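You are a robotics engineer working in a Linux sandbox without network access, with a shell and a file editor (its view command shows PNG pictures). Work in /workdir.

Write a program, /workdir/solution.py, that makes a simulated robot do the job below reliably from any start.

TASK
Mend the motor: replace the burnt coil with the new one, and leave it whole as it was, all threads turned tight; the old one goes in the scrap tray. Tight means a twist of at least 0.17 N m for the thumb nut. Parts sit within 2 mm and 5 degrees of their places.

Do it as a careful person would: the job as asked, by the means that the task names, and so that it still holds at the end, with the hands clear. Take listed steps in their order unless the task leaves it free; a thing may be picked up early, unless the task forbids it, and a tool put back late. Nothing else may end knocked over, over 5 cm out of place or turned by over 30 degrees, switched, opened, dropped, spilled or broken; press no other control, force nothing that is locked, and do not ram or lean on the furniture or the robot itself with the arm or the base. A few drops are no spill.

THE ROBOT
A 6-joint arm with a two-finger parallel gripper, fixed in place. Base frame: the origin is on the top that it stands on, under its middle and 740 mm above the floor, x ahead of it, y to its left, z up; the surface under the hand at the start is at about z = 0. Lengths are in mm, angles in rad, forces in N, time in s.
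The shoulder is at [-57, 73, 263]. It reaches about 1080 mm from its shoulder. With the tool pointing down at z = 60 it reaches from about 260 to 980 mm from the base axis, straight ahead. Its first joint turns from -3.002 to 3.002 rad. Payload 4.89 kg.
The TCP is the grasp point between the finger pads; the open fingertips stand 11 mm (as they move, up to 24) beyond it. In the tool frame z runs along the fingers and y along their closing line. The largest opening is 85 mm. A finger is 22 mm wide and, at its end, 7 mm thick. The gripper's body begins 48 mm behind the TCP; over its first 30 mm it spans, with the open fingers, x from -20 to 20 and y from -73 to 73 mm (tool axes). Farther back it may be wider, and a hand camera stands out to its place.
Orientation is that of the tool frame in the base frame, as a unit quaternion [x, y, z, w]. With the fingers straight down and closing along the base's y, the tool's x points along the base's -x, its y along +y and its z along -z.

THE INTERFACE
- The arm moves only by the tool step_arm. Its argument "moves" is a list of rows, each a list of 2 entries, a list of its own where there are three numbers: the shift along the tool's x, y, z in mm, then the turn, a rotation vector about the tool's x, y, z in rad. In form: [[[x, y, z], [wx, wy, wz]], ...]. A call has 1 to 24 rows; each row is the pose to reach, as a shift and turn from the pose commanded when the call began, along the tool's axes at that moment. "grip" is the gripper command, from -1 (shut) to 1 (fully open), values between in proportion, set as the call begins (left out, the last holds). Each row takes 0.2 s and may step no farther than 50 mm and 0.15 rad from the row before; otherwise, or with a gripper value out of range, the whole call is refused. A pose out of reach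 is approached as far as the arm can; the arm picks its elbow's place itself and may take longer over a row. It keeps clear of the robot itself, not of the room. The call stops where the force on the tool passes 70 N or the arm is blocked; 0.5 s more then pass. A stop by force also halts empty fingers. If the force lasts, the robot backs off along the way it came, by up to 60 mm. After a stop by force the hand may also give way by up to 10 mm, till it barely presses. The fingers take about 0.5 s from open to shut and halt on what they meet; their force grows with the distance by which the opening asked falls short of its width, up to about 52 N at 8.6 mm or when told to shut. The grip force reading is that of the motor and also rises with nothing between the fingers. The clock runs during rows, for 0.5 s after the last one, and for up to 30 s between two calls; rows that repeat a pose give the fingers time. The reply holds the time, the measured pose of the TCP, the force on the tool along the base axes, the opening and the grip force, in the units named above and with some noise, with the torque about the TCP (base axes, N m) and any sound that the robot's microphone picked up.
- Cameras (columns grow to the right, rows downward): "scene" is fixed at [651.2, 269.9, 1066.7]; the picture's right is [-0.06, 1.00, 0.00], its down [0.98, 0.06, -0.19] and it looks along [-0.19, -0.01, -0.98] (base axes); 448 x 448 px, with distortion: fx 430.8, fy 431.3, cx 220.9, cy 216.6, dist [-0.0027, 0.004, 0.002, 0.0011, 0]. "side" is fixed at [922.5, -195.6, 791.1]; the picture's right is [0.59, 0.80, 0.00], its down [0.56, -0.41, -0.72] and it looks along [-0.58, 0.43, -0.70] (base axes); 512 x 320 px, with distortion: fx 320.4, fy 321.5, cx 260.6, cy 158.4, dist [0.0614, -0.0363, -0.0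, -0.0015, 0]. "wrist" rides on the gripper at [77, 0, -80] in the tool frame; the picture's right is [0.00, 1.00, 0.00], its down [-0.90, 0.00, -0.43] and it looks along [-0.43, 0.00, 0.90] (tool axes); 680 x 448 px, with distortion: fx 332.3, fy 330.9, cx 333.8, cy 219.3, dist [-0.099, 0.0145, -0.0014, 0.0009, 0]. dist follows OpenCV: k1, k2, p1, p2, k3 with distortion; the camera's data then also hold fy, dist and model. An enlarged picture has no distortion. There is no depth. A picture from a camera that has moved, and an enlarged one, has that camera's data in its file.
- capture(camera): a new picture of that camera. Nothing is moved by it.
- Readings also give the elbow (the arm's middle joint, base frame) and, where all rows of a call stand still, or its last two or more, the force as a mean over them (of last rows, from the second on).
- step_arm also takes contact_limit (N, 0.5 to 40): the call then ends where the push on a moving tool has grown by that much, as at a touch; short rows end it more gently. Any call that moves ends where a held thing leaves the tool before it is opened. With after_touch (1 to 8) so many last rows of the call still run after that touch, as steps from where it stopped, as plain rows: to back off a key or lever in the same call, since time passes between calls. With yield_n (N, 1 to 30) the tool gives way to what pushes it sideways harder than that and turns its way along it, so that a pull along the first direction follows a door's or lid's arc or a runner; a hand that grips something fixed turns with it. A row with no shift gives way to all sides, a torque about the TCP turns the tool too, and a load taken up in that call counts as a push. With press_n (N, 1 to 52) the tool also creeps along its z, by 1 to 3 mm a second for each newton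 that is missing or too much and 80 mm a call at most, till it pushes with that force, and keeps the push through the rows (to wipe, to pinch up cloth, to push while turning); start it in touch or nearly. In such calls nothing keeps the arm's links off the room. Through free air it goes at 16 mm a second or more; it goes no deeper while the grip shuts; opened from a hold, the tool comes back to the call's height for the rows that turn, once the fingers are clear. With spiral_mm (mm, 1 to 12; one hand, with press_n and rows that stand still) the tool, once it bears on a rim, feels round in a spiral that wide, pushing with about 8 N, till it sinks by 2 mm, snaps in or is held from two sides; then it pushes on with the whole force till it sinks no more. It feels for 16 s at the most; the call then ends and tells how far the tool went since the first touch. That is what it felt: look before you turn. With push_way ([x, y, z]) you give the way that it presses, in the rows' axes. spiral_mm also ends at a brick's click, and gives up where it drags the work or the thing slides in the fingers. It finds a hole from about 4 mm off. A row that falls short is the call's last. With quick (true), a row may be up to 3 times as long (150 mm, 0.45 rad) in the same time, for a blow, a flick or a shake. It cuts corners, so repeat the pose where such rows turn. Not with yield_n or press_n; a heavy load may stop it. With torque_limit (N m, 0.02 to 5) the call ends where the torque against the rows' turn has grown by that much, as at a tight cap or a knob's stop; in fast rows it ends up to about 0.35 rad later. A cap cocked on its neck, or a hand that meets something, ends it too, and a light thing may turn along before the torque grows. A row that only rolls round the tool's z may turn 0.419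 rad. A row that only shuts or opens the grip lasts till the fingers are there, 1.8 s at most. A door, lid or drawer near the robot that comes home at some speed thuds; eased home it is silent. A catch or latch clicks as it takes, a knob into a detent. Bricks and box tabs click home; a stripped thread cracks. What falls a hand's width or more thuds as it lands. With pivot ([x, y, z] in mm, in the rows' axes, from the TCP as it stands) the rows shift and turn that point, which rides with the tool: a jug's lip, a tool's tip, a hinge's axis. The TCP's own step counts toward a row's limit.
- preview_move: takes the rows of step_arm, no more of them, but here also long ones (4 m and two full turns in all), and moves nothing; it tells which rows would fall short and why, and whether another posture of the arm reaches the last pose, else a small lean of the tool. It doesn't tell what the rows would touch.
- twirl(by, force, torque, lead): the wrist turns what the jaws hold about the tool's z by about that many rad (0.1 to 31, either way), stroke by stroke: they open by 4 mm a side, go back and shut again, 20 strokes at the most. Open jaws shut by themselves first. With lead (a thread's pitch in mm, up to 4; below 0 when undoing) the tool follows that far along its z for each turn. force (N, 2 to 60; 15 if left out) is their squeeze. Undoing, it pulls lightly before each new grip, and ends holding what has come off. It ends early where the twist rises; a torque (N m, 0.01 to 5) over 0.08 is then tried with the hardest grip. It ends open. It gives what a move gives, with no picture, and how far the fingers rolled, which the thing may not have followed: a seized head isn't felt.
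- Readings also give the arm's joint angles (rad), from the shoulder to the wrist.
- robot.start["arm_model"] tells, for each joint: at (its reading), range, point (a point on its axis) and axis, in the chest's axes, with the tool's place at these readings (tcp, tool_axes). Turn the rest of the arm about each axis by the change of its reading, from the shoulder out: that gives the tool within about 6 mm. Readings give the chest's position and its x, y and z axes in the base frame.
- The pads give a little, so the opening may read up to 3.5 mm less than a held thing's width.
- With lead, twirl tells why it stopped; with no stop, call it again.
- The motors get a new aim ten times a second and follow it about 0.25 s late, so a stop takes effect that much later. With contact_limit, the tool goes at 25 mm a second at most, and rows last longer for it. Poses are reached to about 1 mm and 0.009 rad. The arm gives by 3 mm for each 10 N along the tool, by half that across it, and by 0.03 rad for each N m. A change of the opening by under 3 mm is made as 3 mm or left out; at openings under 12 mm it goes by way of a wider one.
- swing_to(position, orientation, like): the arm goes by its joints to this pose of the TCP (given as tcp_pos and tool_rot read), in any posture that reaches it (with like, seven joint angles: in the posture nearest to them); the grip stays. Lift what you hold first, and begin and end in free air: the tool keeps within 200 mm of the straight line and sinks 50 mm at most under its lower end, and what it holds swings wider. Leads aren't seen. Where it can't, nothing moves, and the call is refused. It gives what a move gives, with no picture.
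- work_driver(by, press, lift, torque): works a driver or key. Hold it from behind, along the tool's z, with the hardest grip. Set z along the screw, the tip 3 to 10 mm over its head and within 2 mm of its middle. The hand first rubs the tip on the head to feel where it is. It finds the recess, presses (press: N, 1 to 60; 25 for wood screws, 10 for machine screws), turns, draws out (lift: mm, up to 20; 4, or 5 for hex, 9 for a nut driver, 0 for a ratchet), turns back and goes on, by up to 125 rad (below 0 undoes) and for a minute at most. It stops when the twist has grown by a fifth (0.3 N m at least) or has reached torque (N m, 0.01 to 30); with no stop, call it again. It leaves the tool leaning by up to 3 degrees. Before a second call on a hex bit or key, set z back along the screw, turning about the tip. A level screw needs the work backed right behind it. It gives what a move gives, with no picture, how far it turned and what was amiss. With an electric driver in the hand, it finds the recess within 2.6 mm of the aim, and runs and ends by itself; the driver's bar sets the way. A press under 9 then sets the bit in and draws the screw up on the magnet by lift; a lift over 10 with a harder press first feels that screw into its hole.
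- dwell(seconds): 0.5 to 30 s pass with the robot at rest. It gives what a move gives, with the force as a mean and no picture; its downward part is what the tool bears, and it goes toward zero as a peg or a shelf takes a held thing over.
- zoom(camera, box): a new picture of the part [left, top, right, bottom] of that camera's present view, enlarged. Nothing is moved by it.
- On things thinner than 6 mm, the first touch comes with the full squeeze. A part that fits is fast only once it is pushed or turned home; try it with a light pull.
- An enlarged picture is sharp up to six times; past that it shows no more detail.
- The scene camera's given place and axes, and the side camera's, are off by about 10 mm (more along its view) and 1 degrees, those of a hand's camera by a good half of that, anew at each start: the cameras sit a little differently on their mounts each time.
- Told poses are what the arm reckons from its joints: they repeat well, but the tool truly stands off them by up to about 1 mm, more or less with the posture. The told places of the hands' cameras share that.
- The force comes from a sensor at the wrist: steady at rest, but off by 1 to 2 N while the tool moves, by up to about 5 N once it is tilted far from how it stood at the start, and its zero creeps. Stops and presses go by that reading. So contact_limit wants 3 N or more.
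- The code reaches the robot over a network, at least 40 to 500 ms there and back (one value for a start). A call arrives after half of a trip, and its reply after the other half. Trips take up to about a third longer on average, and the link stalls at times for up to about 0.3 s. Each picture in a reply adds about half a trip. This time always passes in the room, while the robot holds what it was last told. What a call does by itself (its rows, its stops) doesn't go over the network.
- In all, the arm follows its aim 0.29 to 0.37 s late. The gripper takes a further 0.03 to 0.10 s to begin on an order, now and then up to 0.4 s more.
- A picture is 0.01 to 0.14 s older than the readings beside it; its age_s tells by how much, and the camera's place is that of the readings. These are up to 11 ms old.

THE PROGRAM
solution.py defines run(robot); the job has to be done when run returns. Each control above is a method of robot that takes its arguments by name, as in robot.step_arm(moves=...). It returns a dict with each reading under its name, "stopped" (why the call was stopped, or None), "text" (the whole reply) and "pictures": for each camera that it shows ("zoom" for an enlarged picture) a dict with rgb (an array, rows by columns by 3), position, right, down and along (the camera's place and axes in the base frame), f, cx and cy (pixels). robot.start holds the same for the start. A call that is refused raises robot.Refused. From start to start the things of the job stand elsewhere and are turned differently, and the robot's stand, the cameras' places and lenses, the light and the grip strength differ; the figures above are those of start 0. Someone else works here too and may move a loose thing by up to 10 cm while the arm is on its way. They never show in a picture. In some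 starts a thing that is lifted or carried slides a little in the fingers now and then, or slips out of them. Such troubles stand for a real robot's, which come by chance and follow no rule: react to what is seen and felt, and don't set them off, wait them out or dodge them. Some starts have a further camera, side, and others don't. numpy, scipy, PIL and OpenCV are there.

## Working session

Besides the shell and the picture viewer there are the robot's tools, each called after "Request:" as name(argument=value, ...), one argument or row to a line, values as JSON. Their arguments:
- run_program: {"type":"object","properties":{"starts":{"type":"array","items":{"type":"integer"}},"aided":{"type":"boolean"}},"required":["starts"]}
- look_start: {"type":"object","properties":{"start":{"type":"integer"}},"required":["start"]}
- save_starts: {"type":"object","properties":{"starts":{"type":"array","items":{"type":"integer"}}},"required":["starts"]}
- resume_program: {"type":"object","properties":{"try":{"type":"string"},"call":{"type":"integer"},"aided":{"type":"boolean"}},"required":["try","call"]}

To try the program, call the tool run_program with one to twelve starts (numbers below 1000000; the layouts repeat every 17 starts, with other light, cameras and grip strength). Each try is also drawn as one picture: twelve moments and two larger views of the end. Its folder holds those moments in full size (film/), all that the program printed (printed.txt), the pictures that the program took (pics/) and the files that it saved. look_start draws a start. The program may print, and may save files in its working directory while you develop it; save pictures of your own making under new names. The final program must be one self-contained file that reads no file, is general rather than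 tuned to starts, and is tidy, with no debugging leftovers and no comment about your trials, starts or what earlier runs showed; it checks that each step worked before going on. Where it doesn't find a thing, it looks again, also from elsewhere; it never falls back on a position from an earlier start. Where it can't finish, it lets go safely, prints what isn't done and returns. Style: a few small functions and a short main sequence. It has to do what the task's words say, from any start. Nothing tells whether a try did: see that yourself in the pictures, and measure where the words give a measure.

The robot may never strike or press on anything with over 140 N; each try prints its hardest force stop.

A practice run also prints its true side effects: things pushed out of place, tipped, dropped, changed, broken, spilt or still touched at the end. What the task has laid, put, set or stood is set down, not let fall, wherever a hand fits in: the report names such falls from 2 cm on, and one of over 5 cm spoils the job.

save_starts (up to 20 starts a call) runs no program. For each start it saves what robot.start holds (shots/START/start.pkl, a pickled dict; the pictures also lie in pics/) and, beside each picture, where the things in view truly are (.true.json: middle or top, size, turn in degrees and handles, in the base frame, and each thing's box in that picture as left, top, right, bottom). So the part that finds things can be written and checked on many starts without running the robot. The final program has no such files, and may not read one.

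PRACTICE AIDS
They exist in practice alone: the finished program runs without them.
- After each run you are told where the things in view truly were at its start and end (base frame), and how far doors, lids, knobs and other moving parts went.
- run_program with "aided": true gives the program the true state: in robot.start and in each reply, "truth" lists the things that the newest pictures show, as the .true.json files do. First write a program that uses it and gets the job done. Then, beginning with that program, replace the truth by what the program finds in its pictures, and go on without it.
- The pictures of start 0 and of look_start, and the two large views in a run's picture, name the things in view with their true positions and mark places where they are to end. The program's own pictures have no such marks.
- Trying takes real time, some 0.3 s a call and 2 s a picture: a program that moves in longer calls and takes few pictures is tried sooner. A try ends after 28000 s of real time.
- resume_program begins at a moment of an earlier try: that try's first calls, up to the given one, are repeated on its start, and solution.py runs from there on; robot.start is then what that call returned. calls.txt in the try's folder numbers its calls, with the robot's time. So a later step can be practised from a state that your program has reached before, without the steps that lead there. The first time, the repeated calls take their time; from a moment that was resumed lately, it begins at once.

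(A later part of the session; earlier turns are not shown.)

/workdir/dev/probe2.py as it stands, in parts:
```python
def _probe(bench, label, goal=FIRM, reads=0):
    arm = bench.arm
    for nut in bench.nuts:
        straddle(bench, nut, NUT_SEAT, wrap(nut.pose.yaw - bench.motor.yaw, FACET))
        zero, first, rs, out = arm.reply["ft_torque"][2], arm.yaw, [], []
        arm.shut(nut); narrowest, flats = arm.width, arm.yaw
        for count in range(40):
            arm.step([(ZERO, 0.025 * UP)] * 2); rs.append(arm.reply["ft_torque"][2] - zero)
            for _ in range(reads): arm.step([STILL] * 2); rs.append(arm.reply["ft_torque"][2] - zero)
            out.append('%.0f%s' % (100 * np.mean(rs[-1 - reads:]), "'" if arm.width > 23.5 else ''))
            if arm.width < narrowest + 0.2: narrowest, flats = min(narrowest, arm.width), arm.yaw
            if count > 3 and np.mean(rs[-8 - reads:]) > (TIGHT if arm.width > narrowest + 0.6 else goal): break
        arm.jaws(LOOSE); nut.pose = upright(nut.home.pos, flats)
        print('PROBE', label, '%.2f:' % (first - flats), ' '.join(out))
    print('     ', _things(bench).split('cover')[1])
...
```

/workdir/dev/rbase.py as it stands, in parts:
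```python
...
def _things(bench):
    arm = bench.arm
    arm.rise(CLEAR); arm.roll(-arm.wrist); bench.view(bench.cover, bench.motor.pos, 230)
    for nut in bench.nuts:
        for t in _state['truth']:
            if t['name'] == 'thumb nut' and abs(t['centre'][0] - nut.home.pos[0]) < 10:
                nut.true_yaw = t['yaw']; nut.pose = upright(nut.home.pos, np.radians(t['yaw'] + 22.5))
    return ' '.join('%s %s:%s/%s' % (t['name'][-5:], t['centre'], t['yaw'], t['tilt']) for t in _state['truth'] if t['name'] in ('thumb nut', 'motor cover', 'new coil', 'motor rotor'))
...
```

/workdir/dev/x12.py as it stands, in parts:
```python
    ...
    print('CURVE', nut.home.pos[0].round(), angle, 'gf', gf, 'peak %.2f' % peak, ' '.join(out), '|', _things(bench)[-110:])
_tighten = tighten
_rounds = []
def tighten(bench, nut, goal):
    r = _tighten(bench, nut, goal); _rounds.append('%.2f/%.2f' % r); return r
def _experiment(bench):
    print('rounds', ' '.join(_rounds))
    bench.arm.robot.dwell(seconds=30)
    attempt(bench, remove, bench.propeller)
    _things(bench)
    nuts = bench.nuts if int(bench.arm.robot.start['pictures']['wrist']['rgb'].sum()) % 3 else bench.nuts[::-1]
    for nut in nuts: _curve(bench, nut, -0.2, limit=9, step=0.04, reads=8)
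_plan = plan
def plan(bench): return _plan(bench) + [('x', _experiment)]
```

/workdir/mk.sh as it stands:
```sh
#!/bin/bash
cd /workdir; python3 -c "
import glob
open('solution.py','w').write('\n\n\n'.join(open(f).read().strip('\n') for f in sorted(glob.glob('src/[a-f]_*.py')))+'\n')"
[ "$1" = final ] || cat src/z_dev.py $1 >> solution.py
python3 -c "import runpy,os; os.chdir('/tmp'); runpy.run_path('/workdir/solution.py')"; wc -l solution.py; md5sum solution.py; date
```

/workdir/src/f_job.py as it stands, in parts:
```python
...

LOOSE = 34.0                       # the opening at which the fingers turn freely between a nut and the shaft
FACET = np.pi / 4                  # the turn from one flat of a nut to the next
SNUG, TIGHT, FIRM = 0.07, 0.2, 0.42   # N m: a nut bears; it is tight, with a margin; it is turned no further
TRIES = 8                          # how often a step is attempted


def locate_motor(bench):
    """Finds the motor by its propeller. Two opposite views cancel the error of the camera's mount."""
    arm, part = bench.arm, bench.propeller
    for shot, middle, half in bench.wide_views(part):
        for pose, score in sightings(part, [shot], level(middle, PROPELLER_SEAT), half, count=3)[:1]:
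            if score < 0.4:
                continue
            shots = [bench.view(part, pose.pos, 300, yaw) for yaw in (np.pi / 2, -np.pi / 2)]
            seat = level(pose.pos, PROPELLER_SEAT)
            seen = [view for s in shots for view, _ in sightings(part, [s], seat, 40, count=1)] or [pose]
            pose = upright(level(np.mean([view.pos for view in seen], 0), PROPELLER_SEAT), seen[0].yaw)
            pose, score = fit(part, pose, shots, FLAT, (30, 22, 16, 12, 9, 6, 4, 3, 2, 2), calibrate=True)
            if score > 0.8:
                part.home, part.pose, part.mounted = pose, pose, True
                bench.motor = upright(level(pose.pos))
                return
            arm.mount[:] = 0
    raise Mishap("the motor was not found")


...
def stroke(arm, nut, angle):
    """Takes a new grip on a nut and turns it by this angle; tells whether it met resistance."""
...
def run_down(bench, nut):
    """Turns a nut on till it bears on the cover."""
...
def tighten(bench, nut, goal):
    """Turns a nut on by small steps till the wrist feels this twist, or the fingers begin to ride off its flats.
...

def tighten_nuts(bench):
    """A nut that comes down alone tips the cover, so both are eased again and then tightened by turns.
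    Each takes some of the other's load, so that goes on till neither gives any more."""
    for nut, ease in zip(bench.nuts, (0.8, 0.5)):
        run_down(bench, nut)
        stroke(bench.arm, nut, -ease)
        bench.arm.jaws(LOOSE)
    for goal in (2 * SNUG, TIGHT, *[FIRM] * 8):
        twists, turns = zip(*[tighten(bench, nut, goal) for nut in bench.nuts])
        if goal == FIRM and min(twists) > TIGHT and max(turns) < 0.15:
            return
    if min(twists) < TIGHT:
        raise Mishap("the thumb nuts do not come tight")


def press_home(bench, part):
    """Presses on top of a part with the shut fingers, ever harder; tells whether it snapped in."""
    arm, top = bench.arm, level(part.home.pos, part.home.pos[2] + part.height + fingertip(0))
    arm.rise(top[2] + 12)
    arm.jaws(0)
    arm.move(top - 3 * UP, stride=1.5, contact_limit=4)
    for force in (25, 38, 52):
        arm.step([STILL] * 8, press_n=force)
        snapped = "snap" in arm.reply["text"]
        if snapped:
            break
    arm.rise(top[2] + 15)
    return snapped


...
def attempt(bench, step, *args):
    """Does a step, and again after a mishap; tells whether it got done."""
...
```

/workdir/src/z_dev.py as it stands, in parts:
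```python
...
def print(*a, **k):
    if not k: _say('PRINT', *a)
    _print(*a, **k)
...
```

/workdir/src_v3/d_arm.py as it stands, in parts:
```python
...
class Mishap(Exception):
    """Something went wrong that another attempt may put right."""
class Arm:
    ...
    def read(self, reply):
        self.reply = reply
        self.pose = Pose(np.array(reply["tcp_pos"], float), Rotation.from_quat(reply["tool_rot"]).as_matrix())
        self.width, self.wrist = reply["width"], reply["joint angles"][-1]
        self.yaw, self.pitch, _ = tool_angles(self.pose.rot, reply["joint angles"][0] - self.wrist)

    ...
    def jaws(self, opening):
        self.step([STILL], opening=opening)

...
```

```bash
cd /workdir && cp -r src src_v4 && python3 - <<'E'
p='src/f_job.py'; s=open(p).read()
a=s.index('def tighten_nuts'); b=s.index('def press_home')
s=s[:a]+'''def tighten_nuts(bench):
    """A nut that comes down alone tips the cover, so both are eased again and then tightened by turns.
    The parts under them settle, so that goes on for some rounds, and till neither gives any more."""
    for nut, ease in zip(bench.nuts, (0.8, 0.5)):
        run_down(bench, nut)
        stroke(bench.arm, nut, -ease)
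        bench.arm.jaws(LOOSE)
    for count, goal in enumerate((2 * SNUG, TIGHT, *[FIRM] * 7)):
        twists, turns = zip(*[tighten(bench, nut, goal) for nut in bench.nuts])
        if count > 3 and min(twists) > TIGHT and max(turns) < 0.15:
            break
    if min(twists) < TIGHT:
        raise Mishap("the thumb nuts do not come tight")
    print(f"The thumb nuts took a twist of {twists[0]:.2f} and {twists[1]:.2f} N m.")


'''+s[b:]
a=s.index('LOOSE = '); b=s.index('def locate_motor')
s=s[:a]+'''LOOSE = 34.0        # the opening at which the fingers turn freely between a nut and the shaft
FACET = np.pi / 4   # the turn from one flat of a nut to the next
SNUG = 0.07         # N m: the twist at which a nut bears,
TIGHT = 0.2         # at which it is tight, with a margin,
FIRM = 0.42         # and at which it is turned no further
TRIES = 8           # how often a step is attempted


'''+s[b:]
open(p,'w').write(s)
E
sed -n '/STEP fit_propeller/,/STEP scrap_old_coil/p' runs/052_start12/log.txt | cut -c1-260; echo; grep -n -B22 -A3 "Trouble" runs/055_start12/log.txt | cut -c1-260
```

```text
 959.7 #481 STEP fit_propeller
 961.8 #482    step 6 {} [496.3, 249.8, 284.8] j6 0.597 F [-0.4, -0.2, -0.7] Tz -0.01 w 34.3  
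 963.9 #483    step 6 {'grip': 1.0} [478.7, 99.8, 339.6] j6 -0.075 F [-0.4, 0.3, -0.2] Tz 0.0 w 85.2  
 965.8 #485    step 3 {'grip': 1.0} [470.0, 155.4, 284.5] j6 0.059 F [-0.6, -0.3, 0.0] Tz 0.01 w 85.2  
 968.4 #487    step 6 {'grip': 1.0} [468.2, -4.4, 284.5] j6 -0.34 F [-0.5, 0.3, -0.3] Tz 0.0 w 85.2  
 968.4 #488  examine propeller [470.86  65.     0.  ] tilt 0.0 yaw -30.1 mid [470.86  65.    18.  ] TRUE [468.0, 79.0, 18.0] tilt 0 yaw 0.0 z [0.0, 36.0]
 968.4 #489  grasp propeller [470.86  65.    42.5 ] [ 0. -0.]
 971.8 #490    step 5 {'grip': -0.01} [469.8, 64.8, 185.2] j6 -0.166 F [-0.7, -0.1, 0.5] Tz 0.01 w 42.0  
 973.5 #491    step 4 {'grip': -0.01} [470.0, 64.7, 87.4] j6 -0.166 F [-0.6, 0.1, -0.3] Tz 0.01 w 42.0  
 978.0 #493    step 16 {'contact_limit': 5} [469.8, 65.4, 42.7] j6 -0.164 F [-0.8, 0.2, 0.0] Tz 0.0 w 42.0  
 980.0 #494    step 1 {'grip': -1.0} [469.8, 65.5, 42.8] j6 -0.164 F [-0.7, 0.2, 0.3] Tz 0.0 w 33.7  
 981.7 #495    step 4 {} [469.7, 65.4, 54.4] j6 -0.164 F [-1.1, -0.1, -1.6] Tz -0.01 w 33.7  
 983.6 #496    step 5 {} [470.0, 65.7, 189.9] j6 -0.164 F [-0.7, -0.1, -1.6] Tz -0.02 w 33.7  
 985.7 #497    step 6 {} [449.8, 250.7, 189.1] j6 0.297 F [-0.9, -0.7, -0.6] Tz 0.0 w 32.5  
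 987.0 #498    step 2 {} [449.9, 251.0, 186.9] j6 0.297 F [-0.7, 0.1, -0.5] Tz 0.0 w 32.5  
 990.5 #499    step 16 {'contact_limit': 6} [449.9, 250.6, 165.0] j6 0.297 F [-0.2, 0.0, 0.3] Tz 0.02 w 32.5 stopped in row 14: the force on the tool changed by as much as was ask 
1008.0 #500    step 3 {'press_n': 6, 'spiral_mm': 4} [450.2, 252.2, 165.1] j6 0.309 F [-1.1, -12.3, 4.0] Tz 0.01 w 32.5  
1009.4 #501    step 4 {'contact_limit': 6} [450.0, 252.0, 165.2] j6 0.302 F [-1.0, -1.5, 0.3] Tz 0.01 w 32.5 stopped in row 3: the force on the tool changed by as much as was aske 
1026.9 #502    step 3 {'press_n': 6, 'spiral_mm': 4} [450.1, 252.0, 165.1] j6 0.302 F [-5.3, -4.9, 8.4] Tz -0.02 w 32.5  
1028.3 #503    step 4 {'contact_limit': 6} [450.5, 251.7, 165.2] j6 0.3 F [-1.8, -1.1, 0.7] Tz 0.0 w 32.5 stopped in row 4: the force on the tool changed by as much as was aske 
1045.8 #504    step 3 {'press_n': 6, 'spiral_mm': 4} [448.9, 253.2, 165.4] j6 0.316 F [-0.2, -11.1, 5.7] Tz -0.01 w 32.5  
1047.2 #505    step 4 {'contact_limit': 6} [449.4, 252.5, 165.3] j6 0.307 F [-1.6, -1.6, 1.4] Tz 0.0 w 32.5 stopped in row 3: the force on the tool changed by as much as was aske 
1064.7 #506    step 3 {'press_n': 6, 'spiral_mm': 4} [450.1, 251.2, 165.3] j6 0.307 F [-5.2, 1.0, 8.8] Tz 0.03 w 32.5  
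1064.7 #506 PRINT Trouble: the propeller does not go into its place.
1066.8 #507    step 6 {} [450.9, 250.3, 189.7] j6 0.304 F [-0.4, -0.6, -0.9] Tz 0.0 w 32.5  
1069.2 #509    step 6 {} [500.7, 64.6, 191.5] j6 -0.157 F [-0.5, 0.1, -0.6] Tz 0.01 w 31.6  
1070.9 #510    step 4 {} [501.0, 64.6, 98.7] j6 -0.157 F [-0.7, -0.4, -0.5] Tz 0.01 w 31.6  
1074.0 #511    step 11 {'contact_limit': 6} [500.3, 64.5, 53.4] j6 -0.157 F [-0.7, -0.2, -0.7] Tz 0.01 w 31.6  
1075.5 #512    step 16 {'contact_limit': 4} [500.5, 64.4, 53.2] j6 -0.157 F [-0.4, -0.4, 0.0] Tz 0.03 w 31.6 stopped in row 3: the force on the tool changed by as much as was aske 
1076.8 #513    step 1 {'grip': 0.17} [500.5, 64.4, 53.1] j6 -0.157 F [-0.7, -0.4, -0.1] Tz 0.03 w 50.0  
1078.9 #514    step 6 {} [500.4, 64.4, 98.3] j6 -0.162 F [-1.0, -0.5, -0.6] Tz -0.01 w 50.0  
1078.9 #514  set [500.66  65.28   0.  ] [ 0.   -0.23]
1081.0 #515    step 6 {} [500.6, 63.8, 285.1] j6 -0.164 F [-0.3, 0.0, -0.8] Tz 0.0 w 50.0  
1082.5 #516    step 3 {'grip': 1.0} [481.3, 99.2, 340.1] j6 -0.086 F [-0.3, -0.6, -0.7] Tz 0.0 w 85.2  
1084.4 #518    step 3 {'grip': 1.0} [502.1, 153.8, 289.2] j6 0.044 F [-0.7, -0.5, -0.5] Tz 0.01 w 85.2  
1086.8 #520    step 5 {'grip': 1.0} [501.6, -6.6, 289.0] j6 -0.325 F [-0.7, 0.1, -0.3] Tz 0.0 w 85.2  
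1086.8 #521   sight propeller [519, 521] [499.44  63.71   1.46] tilt 0.0 yaw -25.4 0.99; [503.12 181.4   -2.  ] tilt 0.0 yaw 20.3 0.17
1086.8 #521   sight propeller [519, 521] [499.42  63.71   1.57] tilt 0.0 yaw -25.3 0.84; [548.89 151.33  11.54] tilt 0.0 yaw -32.3 0.17
1086.8 #521  examine propeller [499.68  63.7    0.  ] tilt 0.0 yaw -25.4 mid [499.68  63.7   18.  ] TRUE [496.0, 78.0, 18.0] tilt 0 yaw 5.0 z [0.0, 36.0]
1086.8 #522  grasp propeller [499.68  63.7   42.5 ] [ 0. -0.]
1090.6 #523    step 5 {'grip': -0.01} [499.2, 64.1, 185.0] j6 -0.159 F [-0.4, -0.3, -0.1] Tz 0.02 w 42.0  
1092.3 #524    step 4 {'grip': -0.01} [499.9, 64.0, 87.2] j6 -0.159 F [-1.0, 0.0, 0.4] Tz 0.01 w 42.0  
1096.9 #526    step 16 {'contact_limit': 5} [500.1, 63.8, 42.3] j6 -0.159 F [-0.9, -0.2, 0.2] Tz 0.02 w 42.0  
1098.8 #527    step 1 {'grip': -1.0} [500.2, 63.8, 42.5] j6 -0.159 F [-0.7, -0.7, -0.2] Tz 0.0 w 33.7  
1100.5 #528    step 4 {} [500.2, 63.7, 54.1] j6 -0.159 F [-0.5, -0.2, -1.5] Tz 0.0 w 33.7  
1102.5 #529    step 5 {} [499.6, 64.0, 189.3] j6 -0.159 F [-0.9, -0.5, -0.9] Tz -0.01 w 33.7  
1104.6 #530    step 6 {} [450.8, 250.7, 189.3] j6 0.374 F [-0.4, -0.3, -0.7] Tz -0.01 w 33.7  
1105.9 #531    step 2 {} [450.9, 250.8, 186.8] j6 0.372 F [-0.7, -0.7, -0.8] Tz 0.01 w 33.7  
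1110.0 #532    step 16 {'contact_limit': 6} [451.4, 250.7, 159.6] j6 0.372 F [-0.9, -0.6, 3.5] Tz 0.01 w 33.7  
1111.3 #533    step 1 {'grip': 0.22} [451.3, 250.7, 157.6] j6 0.372 F [-0.6, -0.4, 0.2] Tz 0.0 w 52.0  
1112.6 #534    step 2 {} [450.2, 250.7, 187.6] j6 0.372 F [-0.9, -0.3, -0.9] Tz -0.01 w 52.0  
1114.1 #535    step 1 {'grip': -1.0} [450.2, 250.7, 187.4] j6 0.372 F [-0.9, -0.5, -0.8] Tz -0.01 w 0.0  
1116.6 #536    step 11 {'contact_limit': 4} [450.5, 250.6, 177.6] j6 0.372 F [-0.6, -0.4, 0.6] Tz 0.01 w 0.0 stopped in row 9: the force on the tool changed by as much as was aske 
1119.1 #537    step 8 {'press_n': 25} [451.6, 250.6, 177.1] j6 0.37 F [-4.6, -0.2, 25.1] Tz 0.02 w 0.0  
1121.6 #538    step 8 {'press_n': 38} [451.6, 250.8, 176.3] j6 0.368 F [-10.4, 0.0, 38.9] Tz 0.0 w 0.0  ['heard: snap']
1122.9 #539    step 2 {} [450.5, 250.0, 187.3] j6 0.375 F [-0.6, -0.4, -0.7] Tz 0.0 w 0.0  
1124.2 #540    step 1 {'grip': -0.58} [450.5, 250.1, 187.3] j6 0.375 F [-0.3, -0.2, -0.5] Tz 0.01 w 18.0  
1125.9 #541    step 4 {} [450.3, 250.9, 282.6] j6 0.377 F [-0.9, 0.3, -0.6] Tz 0.01 w 18.0  
1127.6 #542    step 4 {'grip': 1.0} [449.9, 340.9, 339.4] j6 0.464 F [-0.6, -0.7, -0.2] Tz 0.01 w 84.8  
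1130.2 #544    step 6 {'grip': 1.0} [449.8, 180.8, 340.7] j6 0.124 F [-1.0, 0.2, -0.2] Tz 0.0 w 84.8  
1130.2 #545  examine propeller [450.4  250.26 116.  ] tilt 0.0 yaw -30.6 mid [450.4  250.26 134.  ] TRUE [449.0, 264.0, 134.0] tilt 0 yaw 0.0 z [116.0, 152.0]
1130.2 #545 STEP scrap_old_coil

61-1161.4 #56    step 6 {} [496.8, 250.1, 285.3] j6 0.688 F [-0.5, -0.4, -0.7] Tz -0.01 w 33.7  
62-1163.5 #57    step 6 {'grip': 1.0} [479.1, 100.1, 340.0] j6 -0.07 F [-0.5, 0.0, -0.5] Tz 0.0 w 84.8  
63-1165.4 #59    step 3 {'grip': 1.0} [470.1, 155.7, 285.3] j6 0.063 F [-0.6, -0.7, -0.3] Tz 0.01 w 84.8  
64-1167.9 #61    step 6 {'grip': 1.0} [468.9, -5.0, 284.9] j6 -0.335 F [-1.0, 0.0, -0.3] Tz 0.02 w 84.8  
65-1167.9 #62  examine propeller [470.66  64.92   0.  ] tilt 0.0 yaw -30.2 mid [470.66  64.92  18.  ] TRUE [468.0, 79.0, 18.0] tilt 0 yaw 0.0 z [0.0, 36.0]
66-1167.9 #63  grasp propeller [470.66  64.92  42.5 ] [ 0. -0.]
67-1171.2 #64    step 5 {'grip': -0.01} [469.4, 64.9, 184.6] j6 -0.162 F [-0.6, -0.8, 0.3] Tz 0.03 w 42.3  
68-1172.9 #65    step 4 {'grip': -0.01} [469.8, 65.2, 87.2] j6 -0.168 F [-0.5, 0.2, 0.2] Tz 0.01 w 42.3  
69-1177.4 #67    step 16 {'contact_limit': 5} [470.1, 65.2, 42.5] j6 -0.168 F [-0.5, -0.1, 0.0] Tz 0.03 w 42.0  
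70-1178.7 #68    step 1 {'grip': -1.0} [470.1, 65.2, 42.7] j6 -0.169 F [-0.8, -0.1, 0.9] Tz 0.01 w 33.7  
71-1180.4 #69    step 4 {} [469.9, 65.1, 54.5] j6 -0.168 F [-1.0, -0.1, -0.9] Tz 0.0 w 33.7  
72-1182.3 #70    step 5 {} [470.2, 65.1, 189.9] j6 -0.168 F [-0.3, -0.2, -1.0] Tz 0.0 w 33.7  
73-1184.4 #71    step 6 {} [449.7, 250.5, 189.5] j6 -0.241 F [-0.5, -0.5, -0.5] Tz 0.0 w 32.8  
74-1185.7 #72    step 2 {} [449.9, 250.2, 187.6] j6 -0.241 F [-0.4, -0.4, -0.6] Tz 0.02 w 32.8  
75-1189.2 #73    step 16 {'contact_limit': 6} [450.1, 250.3, 165.0] j6 -0.241 F [-0.3, -0.4, 0.5] Tz 0.02 w 32.8 stopped in row 14: the force on the tool changed by as much as was ask 
76-1206.7 #74    step 3 {'press_n': 6, 'spiral_mm': 4} [451.4, 249.9, 164.7] j6 -0.237 F [-3.7, -0.4, 8.2] Tz 0.0 w 32.8  
77-1208.2 #75    step 4 {'contact_limit': 6} [451.3, 250.2, 164.8] j6 -0.244 F [-1.0, -0.5, 0.6] Tz 0.01 w 32.8 stopped in row 4: the force on the tool changed by as much as was aske 
78-1225.7 #76    step 3 {'press_n': 6, 'spiral_mm': 4} [450.4, 249.1, 165.1] j6 -0.248 F [-2.3, 6.7, 4.9] Tz 0.01 w 32.5  
79-1227.1 #77    step 4 {'contact_limit': 6} [450.5, 249.3, 165.1] j6 -0.251 F [-1.0, 3.9, 0.1] Tz 0.0 w 32.5 stopped in row 3: the force on the tool changed by as much as was aske 
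80-1244.6 #78    step 3 {'press_n': 6, 'spiral_mm': 4} [450.3, 250.1, 164.9] j6 -0.239 F [-0.8, 0.9, 5.3] Tz 0.02 w 32.5  
81-1246.0 #79    step 4 {'contact_limit': 6} [450.2, 249.6, 165.0] j6 -0.239 F [-0.4, -0.4, 0.6] Tz 0.0 w 32.5 stopped in row 3: the force on the tool changed by as much as was aske 
82-1263.5 #80    step 3 {'press_n': 6, 'spiral_mm': 4} [449.3, 249.7, 165.1] j6 -0.243 F [3.9, 4.4, 3.4] Tz 0.02 w 32.5  
83:1263.5 #80 PRINT Trouble: the propeller does not go into its place.
84-1265.6 #81    step 6 {} [447.5, 248.8, 188.5] j6 -0.239 F [-0.6, -0.6, -1.0] Tz 0.0 w 32.5  
85-1268.0 #83    step 6 {} [473.8, 59.5, 190.3] j6 -0.182 F [-0.4, -0.1, -0.8] Tz 0.01 w 32.5  
86-1269.7 #84    step 4 {} [473.6, 59.5, 98.1] j6 -0.183 F [-0.8, -0.4, -0.4] Tz 0.01 w 32.5  
```

```bash
cd /workdir && sed -n 150,228p src/e_hands.py
```

```text
    def free_spots(self, part):
        """Places to stand a part on, best first: near the motor, in easy reach and with room all round."""
        points = self.table.points
        room, to_motor, to_base = self.table.room(points), apart(points.T, self.motor.pos), apart(points.T, ZERO)
        for other in self.parts:
            if other.pose and other is not part:
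                room = np.minimum(room, apart(points.T, other.pose.pos) - other.size)
        usable = (room > min(part.size, 35) + 15) & (to_motor > 130) & (to_base > 330)
        for point, _ in self.blocked:
            usable &= apart(points.T, point) > 40
        cost = to_motor - 2 * np.minimum(room - part.size, 45) + 20 * np.maximum(part.size + 15 - room, 0)
        cost += 3 * np.maximum(points[:, 1] - self.motor.pos[1], 0) + 20 * np.maximum(385 - to_base, 0)
        return points[usable][np.argsort(cost[usable])][::7][:150]

    # -- taking

    def grasps(self, part, pose, grip):
        """Ways to take a part across its waist, as (cost, TCP, yaw, pitch).
        One that lies askew is taken so that pitching the tool will bring it as near to standing as can be."""
        if np.sin(pose.tilt) > 0.1:
            yaws = bearing(pose.axis) + np.pi * np.arange(-1, 2)
        elif part is self.cover:
            yaws = wrap(pose.yaw, np.pi) + np.pi * np.arange(-1, 2)
        else:
            yaws = np.arange(-9, 10) * np.pi / 12
        for yaw in (y for y in yaws if abs(y) < 2.4):
            lean = np.arctan2(pose.axis @ heading(yaw), pose.axis[2])
            for pitch in [np.clip(lean, *PITCH_RANGE), *np.linspace(*PITCH_RANGE, 12)]:
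                slant = wrap(lean - pitch)
                left = abs(slant + np.clip(-slant, *PITCH_RANGE))
                pos = pose(grip.waist * UP) - grip.depth * tool_axes(yaw, pitch)[:, 2]
                tips = pos[2] - fingertip(grip.width) * np.cos(pitch) - 11 * abs(np.sin(pitch))
                if left <= max(0.0, pose.tilt - 0.5):
                    cost = 40 * (abs(slant) > 0.03) + 20 * abs(pitch) + 100 * left + 2 * abs(yaw)
                    yield cost, pos + max(0.0, part.lowest(pose) + 1.5 - tips) * UP, yaw, pitch

    def best_grasp(self, part, pose, grip):
        ranked = []
        for cost, pos, yaw, pitch in self.grasps(part, pose, grip):
            tool = Pose(pos, tool_axes(yaw, pitch))
            hand = (pose.inverse() @ tool)(hand_points(grip.width + PLAY))
            gap = self.clearance(tool, grip.width + PLAY, but=part)
            cost += 8 * max(0.0, 8 - gap) + 200 * (gap < -1) + 0.3 * max(0.0, tool(-242 * UP)[1] - self.motor.pos[1])
            cost += 30 * self.over_clutter(tool, grip.width + PLAY)
            cost += sum(100 * (apart(pos, p) < 20 and abs(wrap(yaw - y, np.pi)) < 0.5) for p, y in self.blocked)
            if gap > -8 and min(solid.gap(hand) for solid in part.solids) > 0:
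                ranked.append((cost, pos, yaw, pitch))
        for _, pos, yaw, pitch in sorted(ranked, key=lambda grasp: grasp[0])[:60]:
            if self.arm.reaches(pos, yaw, pitch):
                return pos, yaw, pitch
        raise Mishap(f"the {part.name} is out of reach")

    def descend(self, part, pos, yaw, pitch=0.0):
        """Brings the fingers, opened just wide enough, down round a part; tells by how much they stopped short."""
        arm = self.arm
        if not arm.move(pos, yaw, pitch, stride=3, contact_limit=5):
            return ZERO
        if np.linalg.norm(arm.pose.pos - pos) > 4.5:
            self.blocked.append((pos, yaw))
            raise Mishap(f"the hand met something on its way to the {part.name}")
        arm.move(arm.pose.pos + 2 * UP, yaw, pitch)
        return arm.aim.pos - pos

    def close_on(self, part, pose, grip):
        """Shuts the fingers on a part that has this pose, and notes how it sits once they have squared it up."""
        arm = self.arm
        arm.shut(part, grip)
        seen = arm.pose.inverse() @ pose
        rot = turn(np.cross(seen.axis, seen.axis * [1, 0, 1])) @ seen.rot
        arm.load, arm.hold = part, Pose(seen(grip.waist * UP) * [1, 0, 1] - grip.waist * rot[:, 2], rot)

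    def pick_up(self, part, pose):
        """Takes a loose part that has this pose and lifts it a little."""
        arm, grip = self.arm, part.grip if pose.tilt < 0.8 else part.belly
        pos, yaw, pitch = self.best_grasp(part, pose, grip)
        arm.travel(pos - APPROACH * tool_axes(yaw, pitch)[:, 2], yaw, pitch, opening=grip.width + PLAY)
        seen, score = fit(part, pose, [arm.look(self.things(but=part))], FLAT, WIDE[2:])
        shift = seen(grip.waist * UP) - pose(grip.waist * UP)
        if score < SURE - 0.15 or np.linalg.norm(shift) > 5:
```

```bash
cd /workdir && python3 - <<'E'
base=open('dev/rbase.py').read()
things=base[:base.index('def _probe')]
probe=open('dev/probe2.py').read()
open('dev/x17.py','w').write(things+probe+'''
_tighten = tighten
_rounds = []
def tighten(bench, nut, goal):
    r = _tighten(bench, nut, goal); _rounds.append('%.2f/%.2f' % r); return r
def _experiment(bench):
    print('rounds', ' '.join(_rounds))
    bench.arm.robot.dwell(seconds=30)
    attempt(bench, remove, bench.propeller)
    _things(bench)
    _probe(bench, 'final')
_plan = plan
def plan(bench): return _plan(bench) + [('x', _experiment)]
''')
E
./mk.sh dev/x17.py
```

```text
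1371 solution.py
153d350c6b7ff81c6da2a0204edcbd88  solution.py
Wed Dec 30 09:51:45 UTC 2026
```

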